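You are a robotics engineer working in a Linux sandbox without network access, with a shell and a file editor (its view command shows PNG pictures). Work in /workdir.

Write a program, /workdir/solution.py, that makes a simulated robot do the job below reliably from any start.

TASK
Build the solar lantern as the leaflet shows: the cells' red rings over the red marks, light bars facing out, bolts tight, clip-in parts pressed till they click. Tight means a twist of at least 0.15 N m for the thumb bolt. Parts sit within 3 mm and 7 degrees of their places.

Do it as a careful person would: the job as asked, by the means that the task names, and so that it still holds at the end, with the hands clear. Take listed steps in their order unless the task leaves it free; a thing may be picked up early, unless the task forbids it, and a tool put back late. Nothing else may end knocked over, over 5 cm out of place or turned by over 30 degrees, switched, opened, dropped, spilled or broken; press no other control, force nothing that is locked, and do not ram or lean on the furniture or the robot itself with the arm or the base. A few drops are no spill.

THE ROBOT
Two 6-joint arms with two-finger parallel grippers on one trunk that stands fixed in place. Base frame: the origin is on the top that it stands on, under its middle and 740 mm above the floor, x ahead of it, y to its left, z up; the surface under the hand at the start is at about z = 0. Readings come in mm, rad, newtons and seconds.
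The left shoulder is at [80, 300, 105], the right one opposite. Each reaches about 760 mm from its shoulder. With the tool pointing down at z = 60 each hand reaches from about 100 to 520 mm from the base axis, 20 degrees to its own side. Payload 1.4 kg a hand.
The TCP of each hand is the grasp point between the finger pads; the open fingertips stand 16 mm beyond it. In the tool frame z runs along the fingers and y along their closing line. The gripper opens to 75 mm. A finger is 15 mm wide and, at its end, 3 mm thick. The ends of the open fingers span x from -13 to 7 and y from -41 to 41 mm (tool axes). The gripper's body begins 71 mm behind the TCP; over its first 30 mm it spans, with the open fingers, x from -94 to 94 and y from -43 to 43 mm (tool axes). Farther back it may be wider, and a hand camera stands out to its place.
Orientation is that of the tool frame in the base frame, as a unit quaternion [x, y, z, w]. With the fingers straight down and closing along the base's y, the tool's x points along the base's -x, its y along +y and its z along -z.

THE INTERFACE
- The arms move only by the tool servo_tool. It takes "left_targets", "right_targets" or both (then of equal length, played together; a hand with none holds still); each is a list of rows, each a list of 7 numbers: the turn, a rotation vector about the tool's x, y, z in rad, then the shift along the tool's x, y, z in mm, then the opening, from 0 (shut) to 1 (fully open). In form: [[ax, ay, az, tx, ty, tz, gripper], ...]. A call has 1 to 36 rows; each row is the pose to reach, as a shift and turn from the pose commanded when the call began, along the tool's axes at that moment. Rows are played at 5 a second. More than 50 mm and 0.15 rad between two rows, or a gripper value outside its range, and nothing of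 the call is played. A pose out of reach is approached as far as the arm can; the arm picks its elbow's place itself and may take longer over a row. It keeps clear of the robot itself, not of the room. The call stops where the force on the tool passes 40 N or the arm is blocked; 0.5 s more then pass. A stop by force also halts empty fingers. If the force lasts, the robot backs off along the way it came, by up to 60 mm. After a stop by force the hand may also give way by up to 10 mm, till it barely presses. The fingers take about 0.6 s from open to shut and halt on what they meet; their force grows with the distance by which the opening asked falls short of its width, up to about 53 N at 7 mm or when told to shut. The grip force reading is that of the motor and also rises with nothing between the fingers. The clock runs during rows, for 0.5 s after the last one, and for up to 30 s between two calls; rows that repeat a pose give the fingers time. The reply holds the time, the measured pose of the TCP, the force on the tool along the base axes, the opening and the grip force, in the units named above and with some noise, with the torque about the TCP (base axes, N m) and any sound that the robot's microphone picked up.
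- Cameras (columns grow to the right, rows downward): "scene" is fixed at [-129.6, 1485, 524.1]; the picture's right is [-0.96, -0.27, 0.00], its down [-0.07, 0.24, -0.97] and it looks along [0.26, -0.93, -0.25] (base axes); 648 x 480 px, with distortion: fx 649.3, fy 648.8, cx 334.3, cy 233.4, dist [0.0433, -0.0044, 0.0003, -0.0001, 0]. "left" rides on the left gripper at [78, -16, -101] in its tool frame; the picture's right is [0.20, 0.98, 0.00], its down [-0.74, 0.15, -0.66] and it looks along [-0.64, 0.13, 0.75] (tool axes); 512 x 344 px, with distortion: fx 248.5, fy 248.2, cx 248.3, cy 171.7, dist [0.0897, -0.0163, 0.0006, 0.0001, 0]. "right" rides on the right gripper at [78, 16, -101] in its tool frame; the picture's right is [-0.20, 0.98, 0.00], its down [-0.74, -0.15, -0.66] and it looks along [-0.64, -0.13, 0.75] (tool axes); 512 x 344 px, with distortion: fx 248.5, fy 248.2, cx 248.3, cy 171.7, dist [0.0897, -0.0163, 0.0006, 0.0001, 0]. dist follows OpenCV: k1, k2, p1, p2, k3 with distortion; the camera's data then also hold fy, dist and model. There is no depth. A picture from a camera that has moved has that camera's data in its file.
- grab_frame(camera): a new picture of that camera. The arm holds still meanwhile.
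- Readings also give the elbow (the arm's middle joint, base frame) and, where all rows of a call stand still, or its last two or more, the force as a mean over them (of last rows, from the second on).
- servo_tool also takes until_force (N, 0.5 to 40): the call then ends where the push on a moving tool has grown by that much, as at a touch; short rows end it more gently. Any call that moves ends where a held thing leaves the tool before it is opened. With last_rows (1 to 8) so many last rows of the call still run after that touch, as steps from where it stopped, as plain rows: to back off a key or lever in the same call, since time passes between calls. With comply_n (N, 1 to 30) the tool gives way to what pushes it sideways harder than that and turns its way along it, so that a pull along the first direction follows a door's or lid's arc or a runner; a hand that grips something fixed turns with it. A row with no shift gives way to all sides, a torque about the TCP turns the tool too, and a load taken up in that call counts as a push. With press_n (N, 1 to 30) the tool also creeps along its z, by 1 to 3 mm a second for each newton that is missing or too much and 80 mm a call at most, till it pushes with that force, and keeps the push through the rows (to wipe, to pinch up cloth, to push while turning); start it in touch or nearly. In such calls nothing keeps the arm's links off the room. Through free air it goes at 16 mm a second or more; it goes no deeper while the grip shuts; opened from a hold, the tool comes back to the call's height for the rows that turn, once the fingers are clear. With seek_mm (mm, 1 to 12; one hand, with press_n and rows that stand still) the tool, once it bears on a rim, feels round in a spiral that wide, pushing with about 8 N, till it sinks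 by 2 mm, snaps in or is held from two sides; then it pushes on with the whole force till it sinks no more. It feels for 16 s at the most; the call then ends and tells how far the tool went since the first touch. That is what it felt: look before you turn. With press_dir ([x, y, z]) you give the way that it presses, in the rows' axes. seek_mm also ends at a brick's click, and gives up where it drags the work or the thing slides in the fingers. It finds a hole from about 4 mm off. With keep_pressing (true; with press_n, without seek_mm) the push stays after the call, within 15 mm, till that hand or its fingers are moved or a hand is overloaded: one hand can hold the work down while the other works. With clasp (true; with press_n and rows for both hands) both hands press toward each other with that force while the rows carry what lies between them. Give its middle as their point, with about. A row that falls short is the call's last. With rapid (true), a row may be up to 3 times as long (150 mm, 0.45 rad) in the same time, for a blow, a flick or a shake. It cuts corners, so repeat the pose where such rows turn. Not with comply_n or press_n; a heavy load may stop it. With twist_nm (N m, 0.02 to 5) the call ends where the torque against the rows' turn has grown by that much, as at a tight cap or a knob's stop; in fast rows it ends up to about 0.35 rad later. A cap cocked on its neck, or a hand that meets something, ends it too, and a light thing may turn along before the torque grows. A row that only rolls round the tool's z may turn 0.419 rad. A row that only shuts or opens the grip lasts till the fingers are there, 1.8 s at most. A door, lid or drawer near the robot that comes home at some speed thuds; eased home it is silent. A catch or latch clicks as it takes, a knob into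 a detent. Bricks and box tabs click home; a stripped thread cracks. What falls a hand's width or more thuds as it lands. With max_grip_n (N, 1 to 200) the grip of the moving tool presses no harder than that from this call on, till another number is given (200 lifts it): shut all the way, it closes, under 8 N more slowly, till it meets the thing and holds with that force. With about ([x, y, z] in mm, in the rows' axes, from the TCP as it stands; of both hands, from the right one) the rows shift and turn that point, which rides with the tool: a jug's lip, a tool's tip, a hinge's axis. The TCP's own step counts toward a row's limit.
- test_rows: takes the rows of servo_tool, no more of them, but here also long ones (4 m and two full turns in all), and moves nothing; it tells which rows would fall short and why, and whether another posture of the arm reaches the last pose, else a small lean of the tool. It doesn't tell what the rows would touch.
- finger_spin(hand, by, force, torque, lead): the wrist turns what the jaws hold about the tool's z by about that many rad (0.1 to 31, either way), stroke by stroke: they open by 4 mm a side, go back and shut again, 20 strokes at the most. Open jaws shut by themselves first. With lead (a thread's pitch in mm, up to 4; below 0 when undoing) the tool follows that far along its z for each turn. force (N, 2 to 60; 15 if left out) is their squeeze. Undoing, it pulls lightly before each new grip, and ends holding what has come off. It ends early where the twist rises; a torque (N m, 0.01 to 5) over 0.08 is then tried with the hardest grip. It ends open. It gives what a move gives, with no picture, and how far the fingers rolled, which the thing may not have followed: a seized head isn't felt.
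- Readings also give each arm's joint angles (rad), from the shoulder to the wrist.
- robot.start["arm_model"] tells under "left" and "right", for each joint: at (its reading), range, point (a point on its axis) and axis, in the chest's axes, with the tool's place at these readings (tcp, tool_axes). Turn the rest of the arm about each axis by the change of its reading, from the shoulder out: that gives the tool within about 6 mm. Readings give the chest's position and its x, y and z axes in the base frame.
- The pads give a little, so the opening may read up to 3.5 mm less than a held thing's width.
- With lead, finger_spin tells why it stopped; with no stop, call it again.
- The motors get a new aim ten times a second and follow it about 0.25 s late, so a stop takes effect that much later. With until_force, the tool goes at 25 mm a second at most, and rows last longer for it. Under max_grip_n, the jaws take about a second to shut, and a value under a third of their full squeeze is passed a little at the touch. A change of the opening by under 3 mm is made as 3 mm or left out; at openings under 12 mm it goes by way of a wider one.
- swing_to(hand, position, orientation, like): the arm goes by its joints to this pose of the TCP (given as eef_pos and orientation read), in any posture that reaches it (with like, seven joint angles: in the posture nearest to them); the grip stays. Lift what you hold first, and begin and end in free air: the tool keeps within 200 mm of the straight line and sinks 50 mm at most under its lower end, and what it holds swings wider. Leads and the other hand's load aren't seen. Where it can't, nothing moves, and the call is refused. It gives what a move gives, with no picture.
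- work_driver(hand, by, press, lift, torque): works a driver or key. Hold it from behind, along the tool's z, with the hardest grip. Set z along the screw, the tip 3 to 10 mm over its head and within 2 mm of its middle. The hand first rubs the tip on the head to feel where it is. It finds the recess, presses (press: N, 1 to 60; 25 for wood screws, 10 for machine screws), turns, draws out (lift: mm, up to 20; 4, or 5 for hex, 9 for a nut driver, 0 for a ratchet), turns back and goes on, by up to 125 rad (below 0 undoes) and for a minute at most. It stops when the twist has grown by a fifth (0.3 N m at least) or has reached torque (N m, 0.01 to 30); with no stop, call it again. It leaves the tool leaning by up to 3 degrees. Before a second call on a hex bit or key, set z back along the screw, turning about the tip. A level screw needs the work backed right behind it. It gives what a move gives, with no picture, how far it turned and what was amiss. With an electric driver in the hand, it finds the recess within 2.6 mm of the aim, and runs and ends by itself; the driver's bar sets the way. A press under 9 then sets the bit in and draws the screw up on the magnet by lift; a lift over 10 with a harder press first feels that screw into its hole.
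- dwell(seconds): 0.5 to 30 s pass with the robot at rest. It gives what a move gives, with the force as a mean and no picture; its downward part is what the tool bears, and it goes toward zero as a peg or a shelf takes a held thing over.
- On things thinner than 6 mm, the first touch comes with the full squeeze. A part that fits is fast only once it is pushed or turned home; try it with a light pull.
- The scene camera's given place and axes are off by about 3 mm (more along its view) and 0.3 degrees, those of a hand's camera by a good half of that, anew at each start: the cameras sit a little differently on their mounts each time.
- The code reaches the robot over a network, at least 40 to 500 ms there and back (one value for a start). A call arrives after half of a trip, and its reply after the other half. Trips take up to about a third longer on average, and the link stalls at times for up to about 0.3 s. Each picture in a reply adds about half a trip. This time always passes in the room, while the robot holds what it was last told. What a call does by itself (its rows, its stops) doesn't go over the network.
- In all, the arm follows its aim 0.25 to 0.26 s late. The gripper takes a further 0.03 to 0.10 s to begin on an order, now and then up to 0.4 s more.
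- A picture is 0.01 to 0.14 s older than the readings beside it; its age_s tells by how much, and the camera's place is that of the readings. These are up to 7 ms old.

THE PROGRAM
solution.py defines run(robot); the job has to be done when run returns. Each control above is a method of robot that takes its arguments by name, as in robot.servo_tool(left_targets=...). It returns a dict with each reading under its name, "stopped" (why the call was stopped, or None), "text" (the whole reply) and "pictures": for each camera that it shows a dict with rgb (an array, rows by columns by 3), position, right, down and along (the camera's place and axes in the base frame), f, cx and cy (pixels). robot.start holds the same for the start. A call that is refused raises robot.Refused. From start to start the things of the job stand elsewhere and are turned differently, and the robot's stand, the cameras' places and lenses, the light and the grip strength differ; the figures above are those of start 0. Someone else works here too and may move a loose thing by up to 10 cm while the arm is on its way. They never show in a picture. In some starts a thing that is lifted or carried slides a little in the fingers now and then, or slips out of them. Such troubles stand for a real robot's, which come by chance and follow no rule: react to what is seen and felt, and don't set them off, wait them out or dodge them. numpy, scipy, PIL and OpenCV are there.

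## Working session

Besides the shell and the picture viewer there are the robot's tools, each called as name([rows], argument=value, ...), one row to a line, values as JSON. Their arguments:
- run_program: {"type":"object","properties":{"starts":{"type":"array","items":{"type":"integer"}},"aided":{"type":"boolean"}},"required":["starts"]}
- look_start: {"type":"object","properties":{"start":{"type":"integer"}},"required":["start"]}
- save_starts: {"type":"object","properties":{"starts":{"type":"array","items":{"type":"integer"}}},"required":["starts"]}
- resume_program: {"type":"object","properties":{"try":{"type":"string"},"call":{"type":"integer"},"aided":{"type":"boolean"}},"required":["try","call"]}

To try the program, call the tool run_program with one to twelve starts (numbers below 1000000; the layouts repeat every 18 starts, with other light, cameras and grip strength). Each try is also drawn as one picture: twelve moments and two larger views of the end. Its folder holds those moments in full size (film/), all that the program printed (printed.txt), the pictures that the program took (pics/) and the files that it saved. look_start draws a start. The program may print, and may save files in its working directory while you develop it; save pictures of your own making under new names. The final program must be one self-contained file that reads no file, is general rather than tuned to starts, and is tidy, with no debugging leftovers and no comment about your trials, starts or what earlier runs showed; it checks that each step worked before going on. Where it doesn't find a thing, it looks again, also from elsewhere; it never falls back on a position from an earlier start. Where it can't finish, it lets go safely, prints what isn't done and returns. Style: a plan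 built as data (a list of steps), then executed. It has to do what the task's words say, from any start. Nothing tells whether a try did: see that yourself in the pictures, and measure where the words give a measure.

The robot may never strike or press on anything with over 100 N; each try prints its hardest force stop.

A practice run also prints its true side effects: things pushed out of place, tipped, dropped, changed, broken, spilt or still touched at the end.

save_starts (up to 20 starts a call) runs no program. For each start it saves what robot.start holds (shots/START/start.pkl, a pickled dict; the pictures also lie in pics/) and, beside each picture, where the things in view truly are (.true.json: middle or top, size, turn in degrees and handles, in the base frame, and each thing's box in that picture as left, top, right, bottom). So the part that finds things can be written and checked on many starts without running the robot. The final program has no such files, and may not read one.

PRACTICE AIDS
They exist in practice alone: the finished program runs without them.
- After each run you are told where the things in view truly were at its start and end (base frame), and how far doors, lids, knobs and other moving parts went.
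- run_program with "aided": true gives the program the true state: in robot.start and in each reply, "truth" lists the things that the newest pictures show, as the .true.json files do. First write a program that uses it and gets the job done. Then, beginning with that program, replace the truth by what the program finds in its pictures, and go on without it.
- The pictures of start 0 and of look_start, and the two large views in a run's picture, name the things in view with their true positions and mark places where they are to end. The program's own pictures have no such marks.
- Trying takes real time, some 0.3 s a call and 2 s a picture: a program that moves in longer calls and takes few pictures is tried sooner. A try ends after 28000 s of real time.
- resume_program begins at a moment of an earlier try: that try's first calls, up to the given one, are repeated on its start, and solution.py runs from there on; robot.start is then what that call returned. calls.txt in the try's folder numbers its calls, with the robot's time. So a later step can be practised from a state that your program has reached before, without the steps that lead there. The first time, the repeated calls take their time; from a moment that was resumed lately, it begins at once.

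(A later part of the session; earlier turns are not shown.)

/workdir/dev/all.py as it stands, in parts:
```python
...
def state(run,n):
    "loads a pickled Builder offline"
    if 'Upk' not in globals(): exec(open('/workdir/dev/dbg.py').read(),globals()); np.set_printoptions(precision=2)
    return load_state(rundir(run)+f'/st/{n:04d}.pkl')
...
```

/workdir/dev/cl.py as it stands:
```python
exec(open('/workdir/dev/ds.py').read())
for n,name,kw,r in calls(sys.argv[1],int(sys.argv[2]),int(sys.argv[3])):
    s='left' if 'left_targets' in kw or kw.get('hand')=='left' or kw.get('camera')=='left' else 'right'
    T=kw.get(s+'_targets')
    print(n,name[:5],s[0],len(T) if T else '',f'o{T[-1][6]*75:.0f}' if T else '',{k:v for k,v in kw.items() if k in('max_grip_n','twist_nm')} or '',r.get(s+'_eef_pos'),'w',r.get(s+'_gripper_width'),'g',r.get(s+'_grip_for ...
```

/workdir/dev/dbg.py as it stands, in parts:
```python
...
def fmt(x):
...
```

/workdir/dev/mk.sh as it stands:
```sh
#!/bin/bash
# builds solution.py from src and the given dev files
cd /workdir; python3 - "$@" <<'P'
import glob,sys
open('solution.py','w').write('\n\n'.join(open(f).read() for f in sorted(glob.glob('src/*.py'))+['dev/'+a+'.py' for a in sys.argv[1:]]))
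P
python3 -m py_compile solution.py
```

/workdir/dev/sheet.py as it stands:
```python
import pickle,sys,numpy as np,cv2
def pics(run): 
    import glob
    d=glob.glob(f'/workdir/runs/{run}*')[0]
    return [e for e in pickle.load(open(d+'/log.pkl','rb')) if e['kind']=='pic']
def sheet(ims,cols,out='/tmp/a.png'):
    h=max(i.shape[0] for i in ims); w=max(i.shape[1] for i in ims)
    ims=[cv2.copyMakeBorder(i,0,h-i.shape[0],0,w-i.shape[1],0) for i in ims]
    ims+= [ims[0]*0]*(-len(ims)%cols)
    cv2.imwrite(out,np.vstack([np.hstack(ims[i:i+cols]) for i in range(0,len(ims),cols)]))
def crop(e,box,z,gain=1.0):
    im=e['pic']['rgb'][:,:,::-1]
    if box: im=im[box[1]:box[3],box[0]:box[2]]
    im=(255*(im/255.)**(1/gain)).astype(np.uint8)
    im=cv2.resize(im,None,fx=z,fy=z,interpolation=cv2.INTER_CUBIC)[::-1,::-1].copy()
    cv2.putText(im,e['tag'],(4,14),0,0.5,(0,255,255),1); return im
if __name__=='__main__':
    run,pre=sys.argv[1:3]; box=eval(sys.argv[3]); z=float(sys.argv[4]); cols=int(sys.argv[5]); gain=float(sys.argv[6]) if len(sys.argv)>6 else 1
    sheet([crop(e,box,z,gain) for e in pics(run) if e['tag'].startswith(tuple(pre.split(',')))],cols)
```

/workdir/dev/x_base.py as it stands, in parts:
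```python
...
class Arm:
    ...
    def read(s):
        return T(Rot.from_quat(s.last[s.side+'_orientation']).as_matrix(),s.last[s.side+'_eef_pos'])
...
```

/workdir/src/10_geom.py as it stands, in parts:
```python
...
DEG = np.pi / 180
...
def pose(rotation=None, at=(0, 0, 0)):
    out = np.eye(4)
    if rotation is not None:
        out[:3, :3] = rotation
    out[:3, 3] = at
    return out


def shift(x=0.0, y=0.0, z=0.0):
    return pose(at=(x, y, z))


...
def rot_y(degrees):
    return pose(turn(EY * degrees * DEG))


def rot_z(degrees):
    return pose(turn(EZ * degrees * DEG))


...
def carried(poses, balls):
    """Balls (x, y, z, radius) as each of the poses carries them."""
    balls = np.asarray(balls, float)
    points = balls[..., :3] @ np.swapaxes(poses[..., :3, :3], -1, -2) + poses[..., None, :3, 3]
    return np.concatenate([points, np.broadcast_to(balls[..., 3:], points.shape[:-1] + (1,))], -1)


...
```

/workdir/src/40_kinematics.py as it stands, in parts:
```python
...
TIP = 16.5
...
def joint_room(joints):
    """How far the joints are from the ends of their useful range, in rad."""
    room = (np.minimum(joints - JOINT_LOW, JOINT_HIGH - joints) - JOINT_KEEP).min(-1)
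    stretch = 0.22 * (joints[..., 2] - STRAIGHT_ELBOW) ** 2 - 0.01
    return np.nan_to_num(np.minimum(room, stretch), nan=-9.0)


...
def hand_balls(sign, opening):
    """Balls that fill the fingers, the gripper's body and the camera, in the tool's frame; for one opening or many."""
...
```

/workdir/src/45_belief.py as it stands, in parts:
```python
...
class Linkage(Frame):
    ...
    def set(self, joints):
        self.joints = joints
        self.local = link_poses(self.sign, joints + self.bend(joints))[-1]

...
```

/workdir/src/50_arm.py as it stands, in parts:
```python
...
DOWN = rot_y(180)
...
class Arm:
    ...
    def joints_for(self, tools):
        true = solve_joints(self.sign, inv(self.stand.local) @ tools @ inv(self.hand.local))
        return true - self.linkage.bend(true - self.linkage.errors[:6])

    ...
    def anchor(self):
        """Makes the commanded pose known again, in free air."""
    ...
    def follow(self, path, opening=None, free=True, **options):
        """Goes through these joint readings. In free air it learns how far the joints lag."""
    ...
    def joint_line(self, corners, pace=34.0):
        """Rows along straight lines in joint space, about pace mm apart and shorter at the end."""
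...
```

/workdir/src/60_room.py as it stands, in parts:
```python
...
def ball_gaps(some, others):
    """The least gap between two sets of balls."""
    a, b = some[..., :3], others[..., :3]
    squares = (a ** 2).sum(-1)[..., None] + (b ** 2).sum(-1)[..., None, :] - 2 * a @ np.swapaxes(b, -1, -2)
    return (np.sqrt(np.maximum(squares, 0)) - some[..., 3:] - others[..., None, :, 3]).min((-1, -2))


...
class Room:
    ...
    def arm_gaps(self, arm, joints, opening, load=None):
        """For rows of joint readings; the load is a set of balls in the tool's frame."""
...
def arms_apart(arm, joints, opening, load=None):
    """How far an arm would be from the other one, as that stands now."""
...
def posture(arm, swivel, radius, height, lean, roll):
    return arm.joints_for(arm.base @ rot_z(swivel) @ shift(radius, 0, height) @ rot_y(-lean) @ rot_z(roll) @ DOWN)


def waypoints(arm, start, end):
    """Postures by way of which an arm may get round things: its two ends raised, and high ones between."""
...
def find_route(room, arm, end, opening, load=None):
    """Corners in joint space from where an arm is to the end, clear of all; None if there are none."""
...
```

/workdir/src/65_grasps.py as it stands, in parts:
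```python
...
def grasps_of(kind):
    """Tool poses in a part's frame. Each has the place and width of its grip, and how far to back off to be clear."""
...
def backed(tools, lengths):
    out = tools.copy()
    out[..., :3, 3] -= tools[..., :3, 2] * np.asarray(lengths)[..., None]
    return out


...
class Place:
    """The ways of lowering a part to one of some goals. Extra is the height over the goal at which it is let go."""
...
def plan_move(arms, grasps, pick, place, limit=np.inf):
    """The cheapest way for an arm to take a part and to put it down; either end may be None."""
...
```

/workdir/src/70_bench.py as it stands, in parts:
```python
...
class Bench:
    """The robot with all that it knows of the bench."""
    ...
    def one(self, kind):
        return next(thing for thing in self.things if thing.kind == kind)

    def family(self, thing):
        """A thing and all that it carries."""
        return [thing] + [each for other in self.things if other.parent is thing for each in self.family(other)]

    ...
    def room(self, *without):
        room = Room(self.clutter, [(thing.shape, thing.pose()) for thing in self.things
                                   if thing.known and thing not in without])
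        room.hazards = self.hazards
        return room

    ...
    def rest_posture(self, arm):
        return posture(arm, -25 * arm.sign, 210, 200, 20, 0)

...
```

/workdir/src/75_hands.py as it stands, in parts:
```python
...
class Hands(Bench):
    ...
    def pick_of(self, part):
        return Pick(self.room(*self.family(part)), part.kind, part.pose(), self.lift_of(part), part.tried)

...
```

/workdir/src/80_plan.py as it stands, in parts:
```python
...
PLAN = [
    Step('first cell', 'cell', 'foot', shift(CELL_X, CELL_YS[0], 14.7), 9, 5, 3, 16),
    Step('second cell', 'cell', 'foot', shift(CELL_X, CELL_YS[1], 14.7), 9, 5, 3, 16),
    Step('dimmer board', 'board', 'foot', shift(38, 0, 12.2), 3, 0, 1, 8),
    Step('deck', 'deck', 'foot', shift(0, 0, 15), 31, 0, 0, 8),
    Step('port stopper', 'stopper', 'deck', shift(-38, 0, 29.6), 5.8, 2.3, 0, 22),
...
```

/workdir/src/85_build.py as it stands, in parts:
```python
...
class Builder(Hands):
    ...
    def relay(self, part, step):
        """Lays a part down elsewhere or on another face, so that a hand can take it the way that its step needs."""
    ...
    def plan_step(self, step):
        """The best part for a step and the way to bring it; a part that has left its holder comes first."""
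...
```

```bash
cd /workdir && cat src/30_vision.py
```

```text
# ---------------------------------------------------------------- pictures and edges

TAP = 0.5
TAPS = np.arange(-4, 4.01, TAP)
BLUR = 0.8
PALETTE = {name: COLOURS[name] for name in ('table', 'black', 'green', 'grey', 'red', 'purple', 'blue', 'yellow', 'navy')}
PALETTE['glass'] = (88, 112, 108)


def tint(rgb):
    """Colours in a space in which shade counts for little."""
    logs = np.log(rgb + 32.0)
    return np.stack([logs[..., 0] - logs[..., 1], logs[..., 2] - logs[..., 1], 0.33 * logs[..., 1]], -1)


class Lens:
    def __init__(self, data):
        self.size = np.array(np.shape(data['rgb'])[1::-1])
        self.focal = np.array([data['f'], data.get('fy', data['f'])])
        self.centre = np.array([data['cx'], data['cy']])
        self.dist = np.array(data.get('dist', np.zeros(5)), float)

    def project(self, points):
        """Pixels of points that are given in the camera's frame."""
        x, y = np.moveaxis(points[..., :2] / np.maximum(points[..., 2:], 1.0), -1, 0)
        k1, k2, p1, p2, _ = self.dist
        square = np.minimum(x * x + y * y, 2.5)
        gain = 1 + square * (k1 + k2 * square)
        bent = (x * gain + 2 * p1 * x * y + p2 * (square + 2 * x * x),
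                y * gain + 2 * p2 * x * y + p1 * (square + 2 * y * y))
        return np.stack(bent, -1) * self.focal + self.centre

    def rays(self, pixels):
        matrix = np.diag(np.r_[self.focal, 1.0])
        matrix[:2, 2] = self.centre
        flat = cv2.undistortPoints(np.asarray(pixels, float).reshape(-1, 1, 2), matrix, self.dist)[:, 0]
        return unit(np.c_[flat, np.ones(len(flat))])

    def shows(self, pixels, margin=0):
        return ((pixels > margin) & (pixels < self.size - 1 - margin)).all(-1)

    def at(self, image, pixels):
        spots = np.clip(np.rint(pixels).astype(int), 0, self.size - 1)
        return image[spots[..., 1], spots[..., 0]]

    def silhouette(self, shape, seen, grown=0):
        """A mask that covers each solid of a shape."""
        mask = np.zeros(self.size[::-1], np.uint8)
        for solid in shape.solids:
            corners = apply(seen, solid.corners())
            points = np.linspace(corners[:, None], corners[None], 5).reshape(-1, 3)
            points = points[points[:, 2] > 0.4 * norm(points)]
            if len(points):
                cv2.fillConvexPoly(mask, cv2.convexHull(np.rint(self.project(points)).astype(np.int32)), 1)
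        return cv2.dilate(mask, np.ones((2 * grown + 1,) * 2)) > 0


class Picture(Lens):
    def __init__(self, data):
        super().__init__(data)
        self.rgb = np.asarray(data['rgb'], np.float32)
        self.slopes, self.blurs = {}, {}
        self.hidden = np.zeros(self.rgb.shape[:2], bool)

    def tints(self):
        return tint(cv2.GaussianBlur(self.rgb, (0, 0), 0.7))

    def paints(self):
        """For each pixel, the number of the nearest colour of the palette."""
        return np.argmin([norm(self.tints - tint(np.array(colour))) for colour in PALETTE.values()], 0)

    def painted(self, name):
        return self.paints == list(PALETTE).index(name)

    def soft(self, blur):
        if blur not in self.blurs:
            self.blurs[blur] = cv2.GaussianBlur(self.rgb, (0, 0), blur)
        return self.blurs[blur]

    def slope(self, blur):
        """Colour gradients along x and y, scaled so that any clear edge has a length near 1."""
        if blur not in self.slopes:
            soft = self.soft(blur)
            both = np.dstack([cv2.Sobel(soft, -1, 1, 0, scale=1 / 8), cv2.Sobel(soft, -1, 0, 1, scale=1 / 8)])
            power = (both ** 2).sum(2)
            level = np.sqrt(cv2.GaussianBlur(power, (0, 0), 1.5 * blur) + power)
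            self.slopes[blur] = both * (~self.hidden / (0.7 * level + 6.0 / blur))[..., None]
        return self.slopes[blur]


def lookup(image, pixels, way=cv2.INTER_LINEAR):
    return cv2.remap(image, pixels.astype(np.float32), None, way, borderMode=cv2.BORDER_REPLICATE)


class Outline:
    """The edges of the first thing of a scene as a camera should see them, with the colours on their two sides.

    A thing that stands off the bench can have anything behind it, so those colours are taken from the picture."""

    def __init__(self, picture, camera, scene, spacing=2.5):
        shape, place = scene[0]
        self.picture, self.camera, self.scene = picture, camera, scene
        seen = inv(camera) @ place
        eye = inv(seen)[:3, 3]
        pitch = spacing * norm(eye - shape.middle) / picture.focal[0]
        marks = [piece.edge_marks(eye, pitch) for piece in shape.pieces]
        self.points = np.vstack([piece.points_at(m) for piece, m in zip(shape.pieces, marks)])
        tangents = np.vstack([m[:, 5:8] @ piece.frame[:3, :3].T for piece, m in zip(shape.pieces, marks)])
        self.edge = np.concatenate([100 * k + m[:, 8] for k, m in enumerate(marks)]).astype(int)
        ahead = apply(seen, self.points)
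        self.range = norm(ahead)
        self.pixels = picture.project(ahead)
        along = picture.project(ahead + 0.1 * tangents @ seen[:3, :3].T) - self.pixels
        self.normals = unit(along)[:, ::-1] * (1, -1)
        stretch = norm(along) * 10 * self.range / picture.focal[0]
        curve = np.concatenate([piece.radius * m[:, 7] for piece, m in zip(shape.pieces, marks)])
        self.slack = self.range / 110 + np.sqrt(0.6 * curve * self.range / picture.focal[0]) / np.maximum(stretch, 0.25)
        self.keep(picture.shows(self.pixels, 4) & (ahead[:, 2] > 20) & (stretch > 0.25))
        depth, colour, owner = self.across(np.array([-0.2, 0.2]))
        self.contrast = colour[:, 1] - colour[:, 0]
        self.outward = np.diff((owner != 0) * 1)[:, 0] * (apply(place, self.points)[:, 2] > 45)
        self.inner = np.where(self.outward[:, None] > 0, colour[:, 0], colour[:, 1])
        gap = np.where(owner == 0, np.abs(depth - self.range[:, None]), np.inf).min(1)
        telling = norm(self.contrast) > np.where(owner.max(1) > 0, 45, 14)
        telling |= (self.outward != 0) & (owner.min(1) < 0)
        self.keep((gap < self.slack) & (depth.min(1) > self.range - self.slack) & telling)

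    def keep(self, rows):
        for name in ('points', 'edge', 'slack', 'range', 'pixels', 'normals', 'contrast', 'outward', 'inner', 'kernel', 'zero'):
            if hasattr(self, name):
                setattr(self, name, getattr(self, name)[rows])

    def __len__(self):
        return len(self.points)

    def across(self, offsets):
        pixels = self.pixels[:, None] + offsets[:, None] * self.normals[:, None]
        rays = self.picture.rays(pixels) @ self.camera[:3, :3].T if len(self) else np.zeros((0, 3))
        depth, colour, owner = trace(self.scene, self.camera[:3, 3], rays)
        size = pixels.shape[:2]
        return depth.reshape(size), colour.reshape(*size, 3), owner.reshape(size)

    def agreement(self, pixels, blur):
        """How well each edge point fits the picture if it lies at pixels (trials x points x 2)."""
        slopes = self.picture.at(self.picture.slope(blur), pixels)
        normals, rows = self.normals.astype(np.float32), self.outward != 0
        slopes = slopes[..., :3] * normals[:, :1] + slopes[..., 3:] * normals[:, 1:]
        fits = np.einsum('tpk,pk->tp', slopes, unit(self.contrast).astype(np.float32))
        if rows.any():
            way = self.outward[rows, None]
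            behind = self.picture.at(self.picture.soft(blur), pixels[:, rows] + (1 + 1.5 * blur) * way * normals[rows])
            fits[:, rows] = np.einsum('tpk,tpk->tp', slopes[:, rows], way * unit(behind - self.inner[rows]))
        return fits * self.picture.shows(pixels)

    def prepare(self):
        """Draws the expected colour profile across each edge point; its slope is the filter that finds it."""
        offsets = np.arange(-4.125, 4.2, TAP / 2)
        _, colour, owner = self.across(offsets)
        behind = self.picture.at(self.picture.soft(1.0), self.pixels + 3.5 * self.outward[:, None] * self.normals)
        colour = np.where(((owner != 0) & (self.outward[:, None] * offsets > 0))[..., None], behind[:, None], colour)
        self.contrast = np.where(self.outward[:, None], self.outward[:, None] * (behind - self.inner), self.contrast)
        colour = (colour[:, ::2] + colour[:, 1::2]) / 2
        slope = gaussian_filter1d(colour, BLUR / TAP, axis=1, order=1, mode='nearest')
        self.kernel = (slope * np.exp(-0.5 * (TAPS / 1.2) ** 2)[:, None])[:, 4:-4]
        own = self.respond(slope)
        best = own[:, 1:-1].argmax(1) + 1
        self.zero = peak_at(own, best) * TAP - 2
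        self.kernel = self.kernel / np.maximum(own.max(1), 1e-6)[:, None, None]
        self.keep((np.abs(self.zero) < 0.7) & (np.sqrt(np.maximum(own.max(1), 0)) > 4))
        return self

    def respond(self, slope):
        windows = np.lib.stride_tricks.sliding_window_view(slope, self.kernel.shape[1], axis=1)
        return np.einsum('psck,pkc->ps', windows, self.kernel)

    def measure(self, pixels, reach):
        """Offset along the normal of the edge nearest to each pixel, and its strength (1: as expected)."""
        offsets = np.arange(-reach - 3, reach + 3.01, TAP)
        line = pixels[:, None] + offsets[:, None] * self.normals[:, None]
        along = (self.normals[:, ::-1] * (1, -1))[:, None]
        profile = sum(lookup(self.picture.rgb, line + k * along, cv2.INTER_CUBIC) for k in (-0.9, 0, 0.9)) / 3
        response = self.respond(np.gradient(profile, axis=1))
        places = offsets[4:-4]
        inner = response[:, 1:-1]
        crest = (inner >= response[:, :-2]) & (inner >= response[:, 2:]) & (inner > 0)
        merit = crest * np.minimum(inner, 1.0) * np.exp(-0.5 * (places[1:-1] / (0.7 * reach)) ** 2)
        best = merit.argmax(1) + 1
        strength = response[np.arange(len(best)), best] * (merit.max(1) > 0)
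        return places[0] + peak_at(response, best) * TAP - self.zero, strength

    def jacobian(self, seen):
        """Pixels of the points, and their motion along the normals for a twist of the thing in its own frame."""
        ahead = apply(seen, self.points)
        pixels = self.picture.project(ahead)
        moved = self.picture.project(ahead[:, None] + 0.01 * seen[:3, :3].T) - pixels[:, None]
        pull = np.einsum('pak,pk->pa', moved, self.normals) * 100
        return pixels, np.c_[pull, np.cross(self.points, pull)]

    def weights(self, strength):
        """Points of one edge share their bias, so a long edge counts for less than its number of points."""
        _, group, count = np.unique(self.edge, return_inverse=True, return_counts=True)
        noise = 0.12 + 9.0 / np.maximum(norm(self.contrast) * np.minimum(strength, 1.5), 1.0)
        bias = 0.015 + (0.13 * self.picture.focal[0] / self.range) ** 2
        return (strength > 0.2) / (noise ** 2 + bias * count[group])


def peak_at(curves, index):
    rows = np.arange(len(curves))
    before, at, after = (curves[rows, index + k] for k in (-1, 0, 1))
    return index + np.clip(0.5 * (before - after) / np.minimum(before - 2 * at + after, -1e-9), -1, 1)


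def rough_fit(outline, seen, doubt, dice):
    """Draws poses from the doubt about a thing and narrows them down to the one whose edges agree best."""
    root = np.linalg.cholesky(doubt + 1e-10 * np.eye(6))
    rows = np.linspace(0, len(outline) - 1, min(len(outline), 110)).astype(int)
    outline.keep(rows)

    def pixels_for(draws):
        twists = draws @ root.T
        points = outline.points @ Rotation.from_rotvec(twists[:, 3:]).as_matrix().transpose(0, 2, 1)
        return outline.picture.project(apply(seen, points + twists[:, None, :3]))

    sway = np.sqrt(((pixels_for(np.eye(6)) - outline.pixels) ** 2).sum(2).mean(1).sum())
    kept, scatter, count = np.zeros((1, 6)), 1.3, int(np.clip(12 * sway ** 2, 200, 1200))
    while True:
        blur = 4.0 if sway * scatter > 12 else 2.0 if sway * scatter > 3 else 1.0
        draws = np.vstack([kept, kept[np.arange(count) % len(kept)] + scatter * dice.normal(size=(count, 6))])
        merit = outline.agreement(pixels_for(draws), blur).mean(1) - 0.004 * (draws ** 2).sum(1)
        kept, scatter, count = draws[np.argsort(-merit)[:10]], scatter * 0.4, 250
        if sway * scatter < 0.6:
            return root @ kept[0], merit.max()


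Fit = namedtuple('Fit', 'place information edges count')


def fine_fit(picture, camera, scene, start, doubt):
    """Moves the first thing of a scene until its edges lie on the picture's. The doubt is about its place there."""
    shape, expected = scene[0]
    scene, place = list(scene), start
    prior = np.linalg.inv(doubt + 1e-10 * np.eye(6))
    for reach in (3, 2):
        scene[0] = shape, place
        outline = Outline(picture, camera, scene)
        if len(outline) < 8 or len(outline.prepare()) < 8:
            return None
        offsets, strength = outline.measure(outline.pixels, reach)
        targets = outline.pixels + offsets[:, None] * outline.normals
        for step in range(5):
            pixels, jacobian = outline.jacobian(inv(camera) @ place)
            misses = ((targets - pixels) * outline.normals).sum(1)
            weights = outline.weights(strength) / (1 + (misses / max(0.55, reach / (step + 1.5))) ** 2) ** 2
            information = (jacobian.T * weights) @ jacobian
            pull = jacobian.T @ (weights * misses) + prior @ twist_of(inv(place) @ expected)
            place = place @ step_of(np.linalg.solve(information + prior, pull))
    pixels, jacobian = outline.jacobian(inv(camera) @ place)
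    misses = ((targets - pixels) * outline.normals).sum(1)
    found = (np.abs(misses) < 0.9) & (strength > 0.25)
    return Fit(place, information, found.mean(), len(outline))


def expected_colours(picture, camera, scene, pixels):
    """The colours that a scene gives the pixels, with a camera's blur, and who owns each pixel."""
    spots = pixels[:, None] + np.array([(0, 0), (1.4, 0), (-0.7, 1.2), (-0.7, -1.2)])
    _, colours, owners = trace(scene, camera[:3, 3], picture.rays(spots) @ camera[:3, :3].T)
    return colours.reshape(-1, 4, 3).mean(1), owners[::4]


def pixels_around(picture, shape, seen, most=500):
    rows, columns = np.nonzero(picture.silhouette(shape, seen, 3))
    return np.c_[columns, rows][::max(1, len(rows) // most)]


def likeness(picture, camera, scene, shades=(1,)):
    """The share of the pixels on and round the first thing of a scene that have its colours, in the best of some shades."""
    shape, place = scene[0]
    pixels = pixels_around(picture, shape, inv(camera) @ place)
    if len(pixels) < 10:
        return 0.0
    colours, owners = expected_colours(picture, camera, scene, pixels)
    good = np.exp(-(norm(tint(np.multiply.outer(shades, colours)) - picture.at(picture.tints, pixels)) / 0.28) ** 2)
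    inside, beside = (good[:, owners == owner].mean(1).max() if owner in owners else 1.0 * (owner < 0) for owner in (0, -1))
    return inside * (0.5 + 0.5 * beside) if len(shades) == 1 else inside
```

```bash
cd /workdir && python3 dev/cl.py 024:15 239 246 | cut -c1-150; python3 dev/cl.py 024:14 337 343 | cut -c1-150;  python3 dev/cl.py 024:14 612 618 | cut -c1-150; python3 dev/cl.py 024:7 179 186 | cut -c1-150; cat > /tmp/t2.py <<'E'
exec(open('/workdir/dev/all.py').read())
for run,n,k in (('24:9',204,4),('24:14',273,5),('24:12',336,8)):
    b=state(run,n); step=PLAN[k]
    if k==4:
        part=b.one('stopper'); 
        def sd(part,goal):
            global move
            move=plan_move(b.arms,grasps_of(part.kind),b.pick_of(part),Place(b.room(*b.family(part)),part.kind,[goal],22,0)); return move
        b.set_down=sd; b.relay(part,step)
    else: part,move=b.plan_step(step)
    arm=move.arm; end=arm.joints_for(backed(move.pick.tool,move.back)); room=b.room()
    print(run,fmt(move),'start',arm.joints,'end',end,'other',arm.other.joints)
    nodes=np.array([arm.joints,end]+waypoints(arm,arm.joints,end))
    print(' room',room.arm_gaps(arm,nodes,move.pick.opening).round(0)); print(' apart',arms_apart(arm,nodes,move.pick.opening).round(0))
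    print(' route',find_route(room,arm,end,move.pick.opening))
    o=arm.other; o.joints=b.rest_posture(o); o.linkage.set(o.joints)
    print(' parked apart',arms_apart(arm,nodes,move.pick.opening).round(0)); print(' route',find_route(room,arm,end,move.pick.opening))
E
python3 /tmp/t2.py
```

```text
239 servo l 30 o74  [417.5, 274.8, 69.1] w 73.9 g 0.1 [-2.2, 0.0, -0.3] 
240 grab_ l    None w None g None None 
241 servo l 3 o74  [417.4, 276.0, 61.8] w 73.9 g 0.2 [1.0, -0.2, 0.8] 
242 servo l 6 o74  [415.9, 274.5, 25.5] w 73.9 g 0.1 [0.3, 0.5, 0.9] 
243 servo l 2 o74  [413.8, 276.0, 21.9] w 73.9 g 0.1 [-2.9, -0.4, 0.1] 
244 servo l 7 o74  [418.0, 273.9, 66.5] w 73.9 g 0.0 [-0.7, 0.1, -1.7] 
245 servo l 18 o0  [386.7, 356.1, 87.7] w 0.0 g 39.7 [-4.0, -1.4, -1.0] 
246 grab_ l    None w None g None None 
337 servo r 20 o30  [375.6, -189.6, 85.2] w 29.5 g 0.0 [-0.9, 0.8, 2.1] 
338 grab_ r    None w None g None None 
339 servo r 3 o30  [377.3, -189.3, 78.1] w 29.5 g 0.0 [0.5, 0.3, 0.7] 
340 servo r 5 o30  [380.2, -189.9, 53.6] w 29.5 g 0.1 [-0.4, 0.6, 1.0] 
341 servo r 2 o30  [378.0, -190.0, 50.6] w 29.5 g 0.1 [-4.4, -1.3, 0.2] 
342 servo r 6 o30  [378.0, -189.1, 82.5] w 29.5 g 0.0 [0.3, -0.4, -2.3] 
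343 servo r 11 o0  [365.5, -219.6, 124.5] w 0.0 g 40.9 [-0.4, -0.7, -1.5] 
612 servo r 19 o40  [454.8, -350.6, 167.8] w 40.0 g 0.1 [-0.9, 0.8, 0.3] 
613 grab_ r    None w None g None None 
614 servo r 3 o40  [463.3, -347.4, 162.6] w 40.0 g 0.0 [-3.9, -0.5, -2.5] 
615 servo r 4 o40  [472.3, -348.8, 148.5] w 40.0 g 0.0 [0.6, 0.3, 1.1] 
616 servo r 2 o40  [473.2, -346.5, 143.3] w 40.0 g 0.0 [-5.3, 0.1, -3.7] 
617 servo r 5 o40  [459.6, -345.9, 165.0] w 40.0 g 0.1 [-0.5, 0.2, -2.0] 
618 servo r 9 o0  [397.4, -378.6, 182.8] w 0.0 g 41.2 [-3.0, -0.2, -2.5] 
179 servo l 8 o74  [413.1, 125.5, 71.5] w 73.6 g 0.0 [-4.1, 1.1, -2.4] 
180 grab_ l    None w None g None None 
181 servo l 3 o74  [414.4, 127.3, 65.1] w 73.6 g 0.1 [0.3, -0.5, 1.4] 
182 servo l 6 o74  [413.6, 126.5, 27.1] w 73.6 g 0.2 [1.4, -0.4, 1.7] 
183 servo l 2 o74  [413.1, 128.7, 23.7] w 73.6 g 0.2 [3.2, -1.1, 0.6] 
184 servo l 7 o74  [414.5, 127.6, 68.3] w 73.6 g 0.1 [-0.7, 1.1, -1.1] 
185 servo l 11 o0  [363.3, 128.3, 109.3] w 0.0 g 38.9 [3.4, -1.7, 0.9] 
186 grab_ l    None w None g None None 
24:9 right c33.4 w20 | lean 36 x0 o38 c27.6 | lean 49 x0 o32 c1.9 start [-0.47 -0.37  1.83  1.3   1.51 -0.04] end [ 1.81 -0.11  2.56  0.71  2.15 -1.5 ] other [-0.4  -0.3   1.79  1.36  1.58  0.07]
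 room [ 20.   4.  20.  20.  20.  20.  20.  20.  20.  20.  20.  20.  20. -11. -22. -33.   3.   3.   5.   6. -67. -62. -63. -63. -77. -74.  20.  20.  20.]
 apart [458. 297. 448. 440. 428. 464. 459. 485. 485. 468. 468. 476. 476. 296. 288. 283. 300. 295. 307. 313. 227. 227. 228. 224. 198. 158. 409. 413. 421.]
 route None
 parked apart [459. 297. 449. 440. 428. 464. 459. 486. 486. 469. 469. 477. 477. 296. 288. 283. 300. 295. 307. 313. 227. 227. 229. 225. 198. 158. 409. 413. 421.]
 route None
24:14 right c4.7 w15 | lean 6 x0 o33 c1.1 | lean 6 x0 o27 c0.9 start [ 1.6  -0.38  2.6   0.95  2.37 -0.68] end [1.31 0.63 1.28 1.25 1.66 1.68] other [ 1.08  0.75  0.99  1.39  1.58 -0.51]
 room [ 17.  18.  20.  20.  20.  20.  20.  11.  -6. -63. -73. -60. -73. -75. -75.  20.  16.  20.  20.  20. -14. -80. -17. -78.  -9. -75. -24. -11.   4.]
 apart [ 50. -70.  38.  24.  21.  36.  30.  57.  74.  91.  85.  83.  74.  62.  77. -60. -55. -47. -62. -63.  18.  18.  25.   4. -17.  19.  46.  20.  21.]
 route None
 parked apart [323.  63. 321. 324. 332. 319. 314. 323. 320. 206. 206. 201. 213. 174. 142.  60.  59.  84.  61.  60. 234. 198. 235. 205. 204. 160. 193. 211. 233.]
 route None
24:12 left c6.6 w12 | lean 48 x0 o30 c1.1 | lean 48 x15 o24 c2.7 start [ 1.1  -0.73  2.39  0.87  1.31  1.  ] end [1.2  0.74 1.16 0.67 2.12 0.67] other [ 1.27 -0.15  1.92  1.38  1.49 -1.7 ]
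 room [ 20.  17.  20.  20.  20.  20.  20.  20.  20. -18.  20. -16.  20. -31.  -4.  20.  20.  20.  20.  20.  20.  20. -23.  13. -18.  15. -49. -20. -11. -20. -15.]
 apart [ 81. -42.  73.  78. 119.  73.  68.  94. 115.  23.  17.  16.  18.  -9. -10. -28. -26.   7. -34. -24. -48. -60.   7.  -7.   5.   4. -21. -22. -32.   5.  25.]
 route None
 parked apart [302. 101. 299. 300. 319. 299. 294. 320. 341. 271. 276. 265. 278. 222. 233. 101. 109. 134.  98. 101.  94.  94. 255. 253. 249. 257. 196. 207. 213. 229. 255.]
 route None
```

```bash
cd /workdir && cat > dev/x_ho.py <<'E'
def run(robot):
    b=Bench(robot); L,R=b.arms
    for arm in b.arms:
        arm.anchor(); arm.follow(arm.joint_line([arm.joints, posture(arm, arm.sign * arm.joints[0] / DEG, 240, 200, 15, 0)]), 12)
    for arm in b.arms: arm.follow(arm.joint_line([arm.joints,b.rest_posture(arm)]),12)
    for lean,rl,rr in ((50,0,0),(65,0,0),(85,0,0),(85,0,90),(65,90,90),(65,-90,90),(65,90,-90),(50,90,-90)):
        mid=np.array([230,0,210.])
        tools=[shift(*mid)@rot_z(h)@rot_y(-lean)@rot_z(r)@DOWN@shift(z=-TIP-bk) for h,r,bk in ((-90,rl,8),(90,rr,70))]
        js=[a.joints_for(t) for a,t in zip(b.arms,tools)]
        if min(joint_room(j) for j in js)<0: print(lean,rl,rr,'no reach',[joint_room(j) for j in js]); continue
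        for a,j in zip(b.arms,js): a.follow(a.joint_line([a.joints,j]))
        r=robot.test_rows(right_targets=[[0,0,0,0,0,3*k,0.3] for k in range(1,30)])
        t=[l for l in r['text'].split('\n') if not l.startswith(('time','left_','right_','chest'))]
        gaps=[ball_gaps(carried(R.hand.pose()@shift(z=3*k),hand_balls(R.sign,22)),carried(L.hand.pose(),hand_balls(L.sign,12))) for k in (1,10,15,20,23,26)]
        print(lean,rl,rr,np.round(gaps),' | '.join(t)[:330])
        for a in b.arms[::-1]: a.follow(a.joint_line([a.joints,b.rest_posture(a)]))
E
dev/mk.sh x_ho
```

```text
(no output)
```

run_program(starts=[0], aided=true)

```text
start 0: the program ran to its end; ended at 103 s after 31 calls; force stops 0; side effects: none; picture: runs/025_start0/film.png
truly, at the start (base frame, mm): lantern foot middle [282.0, 14.0, 10.0], turned 174.0 degrees; dimmer board middle [207.0, 176.0, 37.0], turned -122.0 degrees; lantern deck middle [415.0, 238.0, 20.0], turned -84.0 degrees; lamp core middle [410.0, 117.0, 19.0], turned -119.0 degrees; light bar middle [373.0, -101.0, 29.0], turned -95.0 degrees; light bar middle [369.0, -143.0, 29.0], turned -95.0 degrees; light bar middle [365.0, -185.0, 29.0], turned -95.0 degrees; light bar middle [361.0, -227.0, 29.0], turned -95.0 degrees; mirror disc middle [206.0, -87.0, 9.0], turned -91.0 degrees; lantern pillar middle [452.0, -160.0, 54.0], turned -83.0 degrees; lantern pillar middle [459.0, -208.0, 54.0], turned -83.0 degrees; lantern roof middle [501.0, 213.0, 8.0], turned -92.0 degrees; lantern cell middle [235.0, 248.0, 16.0], turned -122.0 degrees; lantern cell middle [265.0, 229.0, 16.0], turned 58.0 degrees; port stopper middle [264.0, -134.0, 6.0], turned 24.0 degrees; thumb bolt middle [466.0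, -258.0, 74.0], turned -82.0 degrees
truly, at the end (base frame, mm): lantern foot middle [282.0, 14.0, 10.0], turned 174.0 degrees; dimmer board middle [207.0, 176.0, 37.0], turned -122.0 degrees; lantern deck middle [415.0, 238.0, 20.0], turned -84.0 degrees; lamp core middle [410.0, 117.0, 19.0], turned -119.0 degrees; light bar middle [373.0, -101.0, 29.0], turned -95.0 degrees; light bar middle [369.0, -143.0, 29.0], turned -95.0 degrees; light bar middle [365.0, -185.0, 29.0], turned -95.0 degrees; light bar middle [361.0, -227.0, 29.0], turned -95.0 degrees; lantern globe middle [196.0, -213.0, 37.0], turned -172.0 degrees; mirror disc middle [206.0, -87.0, 9.0], turned -91.0 degrees; lantern pillar middle [459.0, -208.0, 54.0], turned -83.0 degrees; lantern roof middle [501.0, 213.0, 8.0], turned -92.0 degrees; lantern cell middle [235.0, 248.0, 16.0], turned -122.0 degrees; lantern cell middle [265.0, 229.0, 16.0], turned 58.0 degrees; port stopper middle [264.0, -134.0, 6.0], turned 24.0 degrees; thumb bolt middle [466.0, -258.0, 74.0], turned -82.0 degrees
50 0 0 [ 44.  19.   5.  -9. -16. -18.] every row is in reach
65 0 0 [69. 42. 27. 13.  6.  2.] every row is in reach
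85 0 0 [74. 47. 32. 18.  9.  2.] every row is in reach
85 0 90 no reach [np.float64(0.08525933652751311), np.float64(-0.15616658086395813)]
65 90 90 no reach [np.float64(0.3922950742248421), np.float64(-0.19607216218772902)]
65 -90 90 no reach [np.float64(0.05139351492567904), np.float64(-0.19607216218772902)]
65 90 -90 [66. 39. 24.  9.  1. -3.] every row is in reach
50 90 -90 [60. 33. 19.  4. -2. -3.] every row is in reach
```

```bash
cd /workdir && for s in 13 14 15 16; do echo == $s; grep -B6 -A3 "SETBACK the stopper" runs/024_start$s/dbg.txt | grep -v STATE | cut -c1-170; done; cat src/84_screwing.py src/90_run.py
```

```text
== 13
212 see r stopper 0.49 [-0.5 -2.7 0.  0.  0. -0. ]
219 see r stopper 0.55 [-0.5 -0.5 -1.3 -0.8 0.8 -0.2]
219 held w 18.7 true [182.0, 18.0, 25.0] yaw 155.0 tilt 89 (belief [183.6 24.1 25. ] 94) on foot [289.2 -58.2 25. ]
219 lay down right c8.1 w20 | lean 36 x0 o38 c2.2 | lean 49 x0 o32 c2.0 [189.  24.8 20. ]
221 see r stopper 0.55
227 see r stopper 0.37
227 SETBACK the stopper is not where it was
227 LOCATE stopper [179.7 31.1  6.9] true [182.0, 25.0, 7.0] yaw -30.0 tilt 0 (belief [179.7 31.1  6.9] 150) on foot [282.3 -59.  7. ]
229 find stopper True true [182.0, 25.0, 7.0] yaw -30.0 tilt 0 (belief [181.9 26.9  6.9] 151) on foot [282.3 -59.  7. ]
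== 14
201 see r stopper 0.66 [-0.8 0.7 -0.4 -0.7 0.1 0. ]
210 see r stopper 0.70 [-0.3 -0.2 -1.4 -0.3 0.8 -0.2]
210 held w 18.7 no truth
210 lay down right c9.2 w20 | lean 36 x0 o38 c2.1 | lean 49 x0 o32 c3.2 [286.8 261.  20. ]
212 see r stopper 0.70
218 see r stopper 0.32
218 SETBACK the stopper is not where it was
218 LOCATE stopper [293. 271.1  6.9] no truth
220 find stopper True true [296.0, 280.0, 7.0] yaw -119.0 tilt 0 (belief [292.5 271.9  6.9] 61) on foot [-363.1  32.7  7. ]
220 take stopper left c5.3 w20 | lean 0 x0 o38 c0.6 | lean 1 x0 o32 c1.3 true [296.0, 280.0, 7.0] yaw -119.0 tilt 0 (belief [292.5 271.9  6.9] 61) on foot [-363.1  32.7  
223 see l stopper 0.80 [0.7 -0.  0.7 0. -0.1 -0.3]
231 see l stopper 0.86 [0.1 0.4 0.3 0.5 -1.5 0. ]
231 held w 18.9 true [297.0, 281.0, 31.0] yaw -119.0 tilt 1 (belief [293.3 274.4 31. ] 61) on foot [-364.  33.7  31. ]
235 see l stopper 0.77; deck 0.75
234 see r deck 0.72 [-0.4 -0.7 0.6 0.1 0.3 0.4]; stopper 0.40 [5.3 2.  6.4 0.1 -3.8 0.5]
236 SETBACK the stopper does not lie in the fingers as planned
236 put aside left stopper
236 lay down left c4.5 w20 | - | lean 5 x0 o32 c4.5 [347.5 273.6 17.9]
238 see l stopper 0.79 [-6.1 -0.3 -3.3 -0.2 0.5 0.1]
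== 15
292 see l stopper 0.65 [-0.3 -1.  1.2 0.5 -0. -0. ]
301 see l stopper 0.71 [-0.2 0.2 -1.9 0.5 0.8 0.1]
301 held w 18.8 true [348.0, 453.0, 28.0] yaw 72.0 tilt 90 (belief [344.1 452.3 28.4] -40) on foot [348.8 -111.9  28. ]
301 lay down left c7.5 w20 | lean 33 x0 o38 c2.1 | lean 48 x0 o32 c1.4 [348. 440.4 20.4]
303 see l stopper 0.60
309 see l stopper 0.40
309 SETBACK the stopper is not where it was
309 LOCATE stopper [347.1 450.9  6.9] true [353.0, 447.0, 7.0] yaw -91.0 tilt 0 (belief [347.1 450.9  6.9] 90) on foot [342.1 -115.9  7. ]
311 find stopper True true [353.0, 447.0, 7.0] yaw -91.0 tilt 0 (belief [346.5 449.3  6.9] 90) on foot [342.1 -115.9  7. ]
== 16
195 see r foot 0.50 [0.1 1. -0.  0. -0.  0.2]; deck 0.70
195 misfit [0.56 -0.42]  true [186.0, -78.0, 35.0] yaw 79.0 tilt 0 (belief [177. -77.6 33.3] 79) on foot [0. 0. 35.]
195 relay stopper
195 take stopper left c7.3 w20 | lean 18 x0 o38 c1.6 | lean 18 x0 o32 c1.2 no truth
197 see l stopper 0.00
197 SETBACK the stopper is not where it was
197 LOCATE stopper [467.8  0.6  5.8] no truth
199 find stopper True no truth
# ---------------------------------------------------------------- turning a thumb bolt

HEAD, HEAD_WIDTH, THREAD, PITCH, STROKE_STEP = 134.0, 22.0, 5.5, 0.8, 8
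ON_HEAD = (TIP - 3) * EZ
Stroke = namedtuple('Stroke', 'cost arm tools')


def plan_stroke(room, arm, low, high):
    """The best clockwise sweep of a hand round an upright bolt's head that goes down from one point to another."""
    best, headings = Stroke(np.inf, arm, None), np.arange(720, 0, -STROKE_STEP)
    for lean in (0, 5, -5, 10, -10, 15, -15, 22, -22, 30, -30):
        tools = spin(2, headings * DEG) @ rot_y(lean) @ DOWN @ shift(*-ON_HEAD)
        costs = reach_costs(arm, shift(*low) @ tools, backed(shift(*high) @ tools, 6))
        rows = np.flatnonzero(costs < 0.7)
        if len(rows):
            rows = rows[room.arm_gaps(arm, arm.joints_for(shift(*low) @ raised(tools[rows], 2)), HEAD_WIDTH + 9) > 1.5]
        for run in np.split(rows, np.flatnonzero(np.diff(rows) > 1) + 1):
            cost = abs(lean) / 10 + 60 / min(len(run) - 1, 20) if len(run) > 4 else np.inf
            if cost < best.cost:
                spare = max(len(run) - 21, 0) // 2
                best = Stroke(cost, arm, tools[run[spare:spare + 21]])
    return best


class Screwing:
    """A thumb bolt that stands in its thread is run down with a light grip and then tightened."""

    def __init__(self, builder, step):
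        self.builder, self.step = builder, step
        self.bolt, seat = builder.placed[step.host]
        high = self.head()[:3, 3]
        low = high - (high[2] - (seat[2, 3] + HEAD - THREAD)) * EZ
        _, self.arm, self.tools = min((plan_stroke(builder.room(self.bolt), arm, low, high) for arm in builder.arms),
                                      key=lambda stroke: stroke.cost)
        if self.tools is None:
            raise Trouble('no hand can turn the bolt')

    def head(self):
        return shift(*apply(self.bolt.pose(), HEAD * EZ))

    def look(self):
        view = self.builder.snap(self.arm)
        self.builder.see_lantern(view, self.step)
        self.bolt.loosen(spread_of(0.2, 0.2, 0.7, 0.05, 0.05, 0))
        self.builder.eyes.observe(view, self.bolt, 0.38)

    def swing_back(self, number):
        """Opens the fingers and takes them round to a numbered place in the stroke."""
        arm, path = self.arm, self.arm.joints_for(self.head() @ self.tools)
        if arm.opening < HEAD_WIDTH:
            arm.grip(HEAD_WIDTH + 9)
        if arm.adrift:
            arm.anchor()
        now = np.nanargmin(norm(path - arm.joints))
        arm.follow([joints for joints in path[np.linspace(now, number, abs(now - number) + 1).astype(int)]
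                    if np.isfinite(joints).all()])
        self.look()
        arm.home_on(self.head() @ self.tools[number], 0.8, 1)

    def sweep(self):
        """One stroke. Tells whether the bolt went round freely."""
        arm = self.arm
        self.swing_back(0)
        arm.grip(0, 14)
        if abs(arm.width - HEAD_WIDTH) > 4:
            raise Setback('the fingers missed the bolt')
        path = [joints + arm.give(joints, -3 * EZ, ON_HEAD) for joints in arm.joints_for(self.head() @ self.tools[1:])
                if np.isfinite(joints).all()]
        return arm.follow(path, free=False, twist_nm=0.15)

    def tighten(self):
        """Winds the wrist up against the bolt, time after time. Tells whether the bolt bore the twist."""
        arm, borne = self.arm, 0
        self.swing_back(len(self.tools) // 3)
        arm.grip(0, 45)
        for count in range(8):
            down = -EZ @ arm.hand.pose()[:3, :3]
            screws = joint_screws(arm.sign, arm.joints)
            rates = np.linalg.solve(screws, np.r_[np.cross(ON_HEAD, down), down])
            aim = (arm.joints + screws[3:].T @ down * 1000 * self.step.twist / STIFFNESS
                   + arm.give(arm.joints, -min(2 * count, 10) * EZ, ON_HEAD) + np.where(rates > 0, *arm.lag) * (abs(rates) > 0.05))
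            arm.play([arm.aim + (aim - arm.aim) * share for share in (0.25, 0.5, 0.75, 1, 1, 1)])
            borne += rates @ (STIFFNESS * (arm.aim - arm.joints)) / 1000 > self.step.twist
            if borne == 2:
                break
        arm.play([arm.aim + (arm.joints - arm.aim) * share for share in (0.5, 0.85)])
        return borne == 2

    def run(self):
        builder, arm = self.builder, self.arm
        builder.park(arm.other)
        middle = self.tools[len(self.tools) // 2]
        if not any(builder.travel(arm, joints, HEAD_WIDTH + 12) for back in (16, 12, 8)
                   for joints in [arm.joints_for(backed(self.head() @ middle, back))] if joint_room(joints) > -0.02):
            raise Setback('no way to the bolt')
        self.look()
        arm.slide_to(self.head() @ middle, 5)
        strokes = int(THREAD / PITCH * 360 / (STROKE_STEP * (len(self.tools) - 1)))
        try:
            for count in range(2 * strokes):
                if (not self.sweep() or (count > strokes and count % 3 == 0)) and self.tighten():
                    break
            else:
                raise Setback('the bolt does not get tight')
        finally:
            builder.let_go(arm, HEAD_WIDTH + 12, 16)
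        builder.placed[self.step.name] = builder.placed[self.step.host]
def run(robot):
    builder = Builder(robot)
    try:
        builder.build(PLAN)
    except (Trouble, Setback, robot.Refused) as trouble:
        print(f'Stopped: {trouble}')
    builder.stand_back()
    undone = [step.name for step in PLAN if step.name not in builder.placed]
    print('Not done: ' + ', '.join(undone) if undone else 'The lantern is built.')
```

```bash
cd /workdir && cat dev/ed.py && cat src/10_geom.py | head -110 && cat src/45_belief.py
```

```text
def sub(f,a,b,c=1):
    f=f if '/' in f else __import__('glob').glob(f'/workdir/src/{f}*.py')[0]
    s=open(f).read(); assert a in s,(f,a); open(f,'w').write(s.replace(a,b) if c==0 else s.replace(a,b,c))
def between(f,a,b,new):
    "replaces from the start of a up to (not including) b; b=None: to the end"
    f=f if '/' in f else __import__('glob').glob(f'/workdir/src/{f}*.py')[0]
    s=open(f).read(); i=s.index(a); j=len(s) if b is None else s.index(b,i+1); open(f,'w').write(s[:i]+new+s[j:])
import contextlib
import copy
import functools
import itertools
import re
from collections import namedtuple

import cv2
import numpy as np
from scipy.linalg import block_diag
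from scipy.ndimage import distance_transform_edt, gaussian_filter1d, map_coordinates
from scipy.sparse.csgraph import dijkstra
from scipy.spatial import ConvexHull
from scipy.spatial.transform import Rotation

# ---------------------------------------------------------------- geometry
# Lengths are in mm. Poses are 4 x 4 matrices. Twists are (shift, turn in rad).

DEG = np.pi / 180
EX, EY, EZ = np.eye(3)


def turn(vector):
    return cv2.Rodrigues(np.asarray(vector, float))[0]


def turn_of(rotation):
    return Rotation.from_matrix(rotation).as_rotvec()


def pose(rotation=None, at=(0, 0, 0)):
    out = np.eye(4)
    if rotation is not None:
        out[:3, :3] = rotation
    out[:3, 3] = at
    return out


def shift(x=0.0, y=0.0, z=0.0):
    return pose(at=(x, y, z))


def rot_x(degrees):
    return pose(turn(EX * degrees * DEG))


def rot_y(degrees):
    return pose(turn(EY * degrees * DEG))


def rot_z(degrees):
    return pose(turn(EZ * degrees * DEG))


def inv(m):
    return pose(m[:3, :3].T, -m[:3, :3].T @ m[:3, 3])


def apply(m, points):
    return np.asarray(points, float) @ m[:3, :3].T + m[:3, 3]


def carried(poses, balls):
    """Balls (x, y, z, radius) as each of the poses carries them."""
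    balls = np.asarray(balls, float)
    points = balls[..., :3] @ np.swapaxes(poses[..., :3, :3], -1, -2) + poses[..., None, :3, 3]
    return np.concatenate([points, np.broadcast_to(balls[..., 3:], points.shape[:-1] + (1,))], -1)


def step_of(twist):
    return pose(turn(twist[3:]), twist[:3])


def twist_of(m):
    return np.r_[m[:3, 3], turn_of(m[:3, :3])]


def adjoint(m):
    """Maps a twist in the frame m to the frame that m is given in."""
    out = np.zeros((6, 6))
    out[:3, :3] = out[3:, 3:] = m[:3, :3]
    out[:3, 3:] = np.cross(m[:3, 3], m[:3, :3].T).T
    return out


def blend(a, b, share):
    step = turn_of(a[:3, :3].T @ b[:3, :3]) * share
    return pose(a[:3, :3] @ turn(step), a[:3, 3] + share * (b[:3, 3] - a[:3, 3]))


def norm(vectors):
    return np.linalg.norm(vectors, axis=-1)


def unit(vectors):
    return vectors / np.maximum(norm(vectors), 1e-9)[..., None]


def yaw_of(m):
    return np.arctan2(m[1, 0], m[0, 0]) / DEG


def wrap(degrees):
    return (degrees + 180) % 360 - 180


# ---------------------------------------------------------------- what the robot believes

def spread_of(*values):
    """A twist's covariance from its standard deviations: x, y, z in mm, then three turns in degrees."""
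    return np.diag((np.array(values) * (1, 1, 1, DEG, DEG, DEG)) ** 2)


class Belief:
    """One Kalman filter over the errors of the arms, of the cameras' mounts and of the things' places."""

    def __init__(self):
        self.frames = []
        self.covariance = np.zeros((0, 0))

    def enrol(self, frame, covariance):
        start = len(self.covariance)
        self.frames.append(frame)
        self.covariance = block_diag(self.covariance, covariance)
        return slice(start, len(self.covariance))

    def save(self):
        return self.covariance.copy(), [dict(vars(frame)) for frame in self.frames]

    def restore(self, saved):
        self.covariance = saved[0].copy()
        for frame, state in zip(self.frames, saved[1]):
            vars(frame).update(state)

    def relation(self, frame, reference):
        """The pose of a frame as seen from another, and how its error depends on the state."""
        seen = inv(reference.pose()) @ frame.pose()
        return seen, frame.jacobian() - adjoint(inv(seen)) @ reference.jacobian()

    def doubt(self, frame, reference):
        jacobian = self.relation(frame, reference)[1]
        return jacobian @ self.covariance @ jacobian.T

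    def learn(self, frame, reference, seen, information):
        """Takes in a measurement of where a frame is, as seen from another."""
        expected, jacobian = self.relation(frame, reference)
        shared = self.covariance @ jacobian.T
        gain = shared @ np.linalg.solve(np.eye(6) + information @ jacobian @ shared, information)
        change = gain @ twist_of(inv(expected) @ seen)
        self.covariance -= gain @ shared.T
        self.covariance = (self.covariance + self.covariance.T) / 2
        for each in self.frames:
            each.nudge(change[each.slots])


class Frame:
    """A pose on top of its parent's; its error is a twist in its own axes."""

    def __init__(self, belief, parent, local, covariance):
        self.belief, self.parent, self.local = belief, parent, local
        self.slots = belief.enrol(self, covariance)

    def pose(self):
        return self.parent.pose() @ self.local if self.parent else self.local

    def own_jacobian(self):
        return np.eye(6)

    def jacobian(self):
        out = np.zeros((6, len(self.belief.covariance)))
        if self.parent:
            out += adjoint(inv(self.local)) @ self.parent.jacobian()
        out[:, self.slots] += self.own_jacobian()
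        return out

    def nudge(self, change):
        self.local = self.local @ step_of(change)

    def loosen(self, covariance):
        self.belief.covariance[self.slots, self.slots] += covariance

    def fade(self, share):
        """Keeps only this share of the link between the frame's error and all else."""
        self.belief.covariance[self.slots] *= share
        self.belief.covariance[:, self.slots] *= share

    def put(self, parent, local, covariance):
        self.parent, self.local = parent, local
        self.fade(0)
        self.loosen(covariance)

    def turn_about(self, step):
        """The frame was believed to lie one way round, and lies another."""
        back, covariance = adjoint(inv(step)), self.belief.covariance
        self.local = self.local @ step
        covariance[self.slots] = back @ covariance[self.slots]
        covariance[:, self.slots] = covariance[:, self.slots] @ back.T

    def hang_on(self, parent):
        """From now on the frame moves with another parent; it stays where it is."""
        local, rows = self.belief.relation(self, parent)
        self.parent, self.local = parent, local
        covariance = self.belief.covariance
        covariance[self.slots] = rows @ covariance
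        covariance[:, self.slots] = covariance @ rows.T


class Linkage(Frame):
    """The tool on an arm's stand. Each joint is off its reading by an offset and a sag under the hand's weight."""

    def __init__(self, belief, stand, sign):
        spread = np.array([1.5, 1.5, 1.5, 3.5, 2, 2, 0.01, 0.5, 0.5, 1.5, 1.5, 1.5]) * DEG
        super().__init__(belief, stand, np.eye(4), np.diag(spread ** 2))
        self.sign, self.errors = sign, np.zeros(12)
        self.joints = self.settled = np.zeros(6)

    def levers(self, joints):
        """The weight's lever about each joint, per 400 mm."""
        *links, tool = link_poses(self.sign, joints)
        middle = tool[..., :3, :] @ (-40, 0, -120, 1)
        axes = ((2, self.sign), (1, 1), (1, 1), (1, 1), (2, -self.sign), (0, self.sign))
        return np.stack([way * np.cross(middle - link[..., :3, 3], link[..., :3, axis])[..., 2]
                         for link, (axis, way) in zip(links, axes)], -1) / 400

    def bend(self, joints):
        return self.errors[:6] + self.errors[6:] * self.levers(joints)

    def set(self, joints):
        self.joints = joints
        self.local = link_poses(self.sign, joints + self.bend(joints))[-1]

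    def own_jacobian(self):
        screws = joint_screws(self.sign, self.joints + self.bend(self.joints))
        return np.c_[screws, screws * self.levers(self.joints)]

    def nudge(self, change):
        self.errors = self.errors + change
        self.set(self.joints)
```

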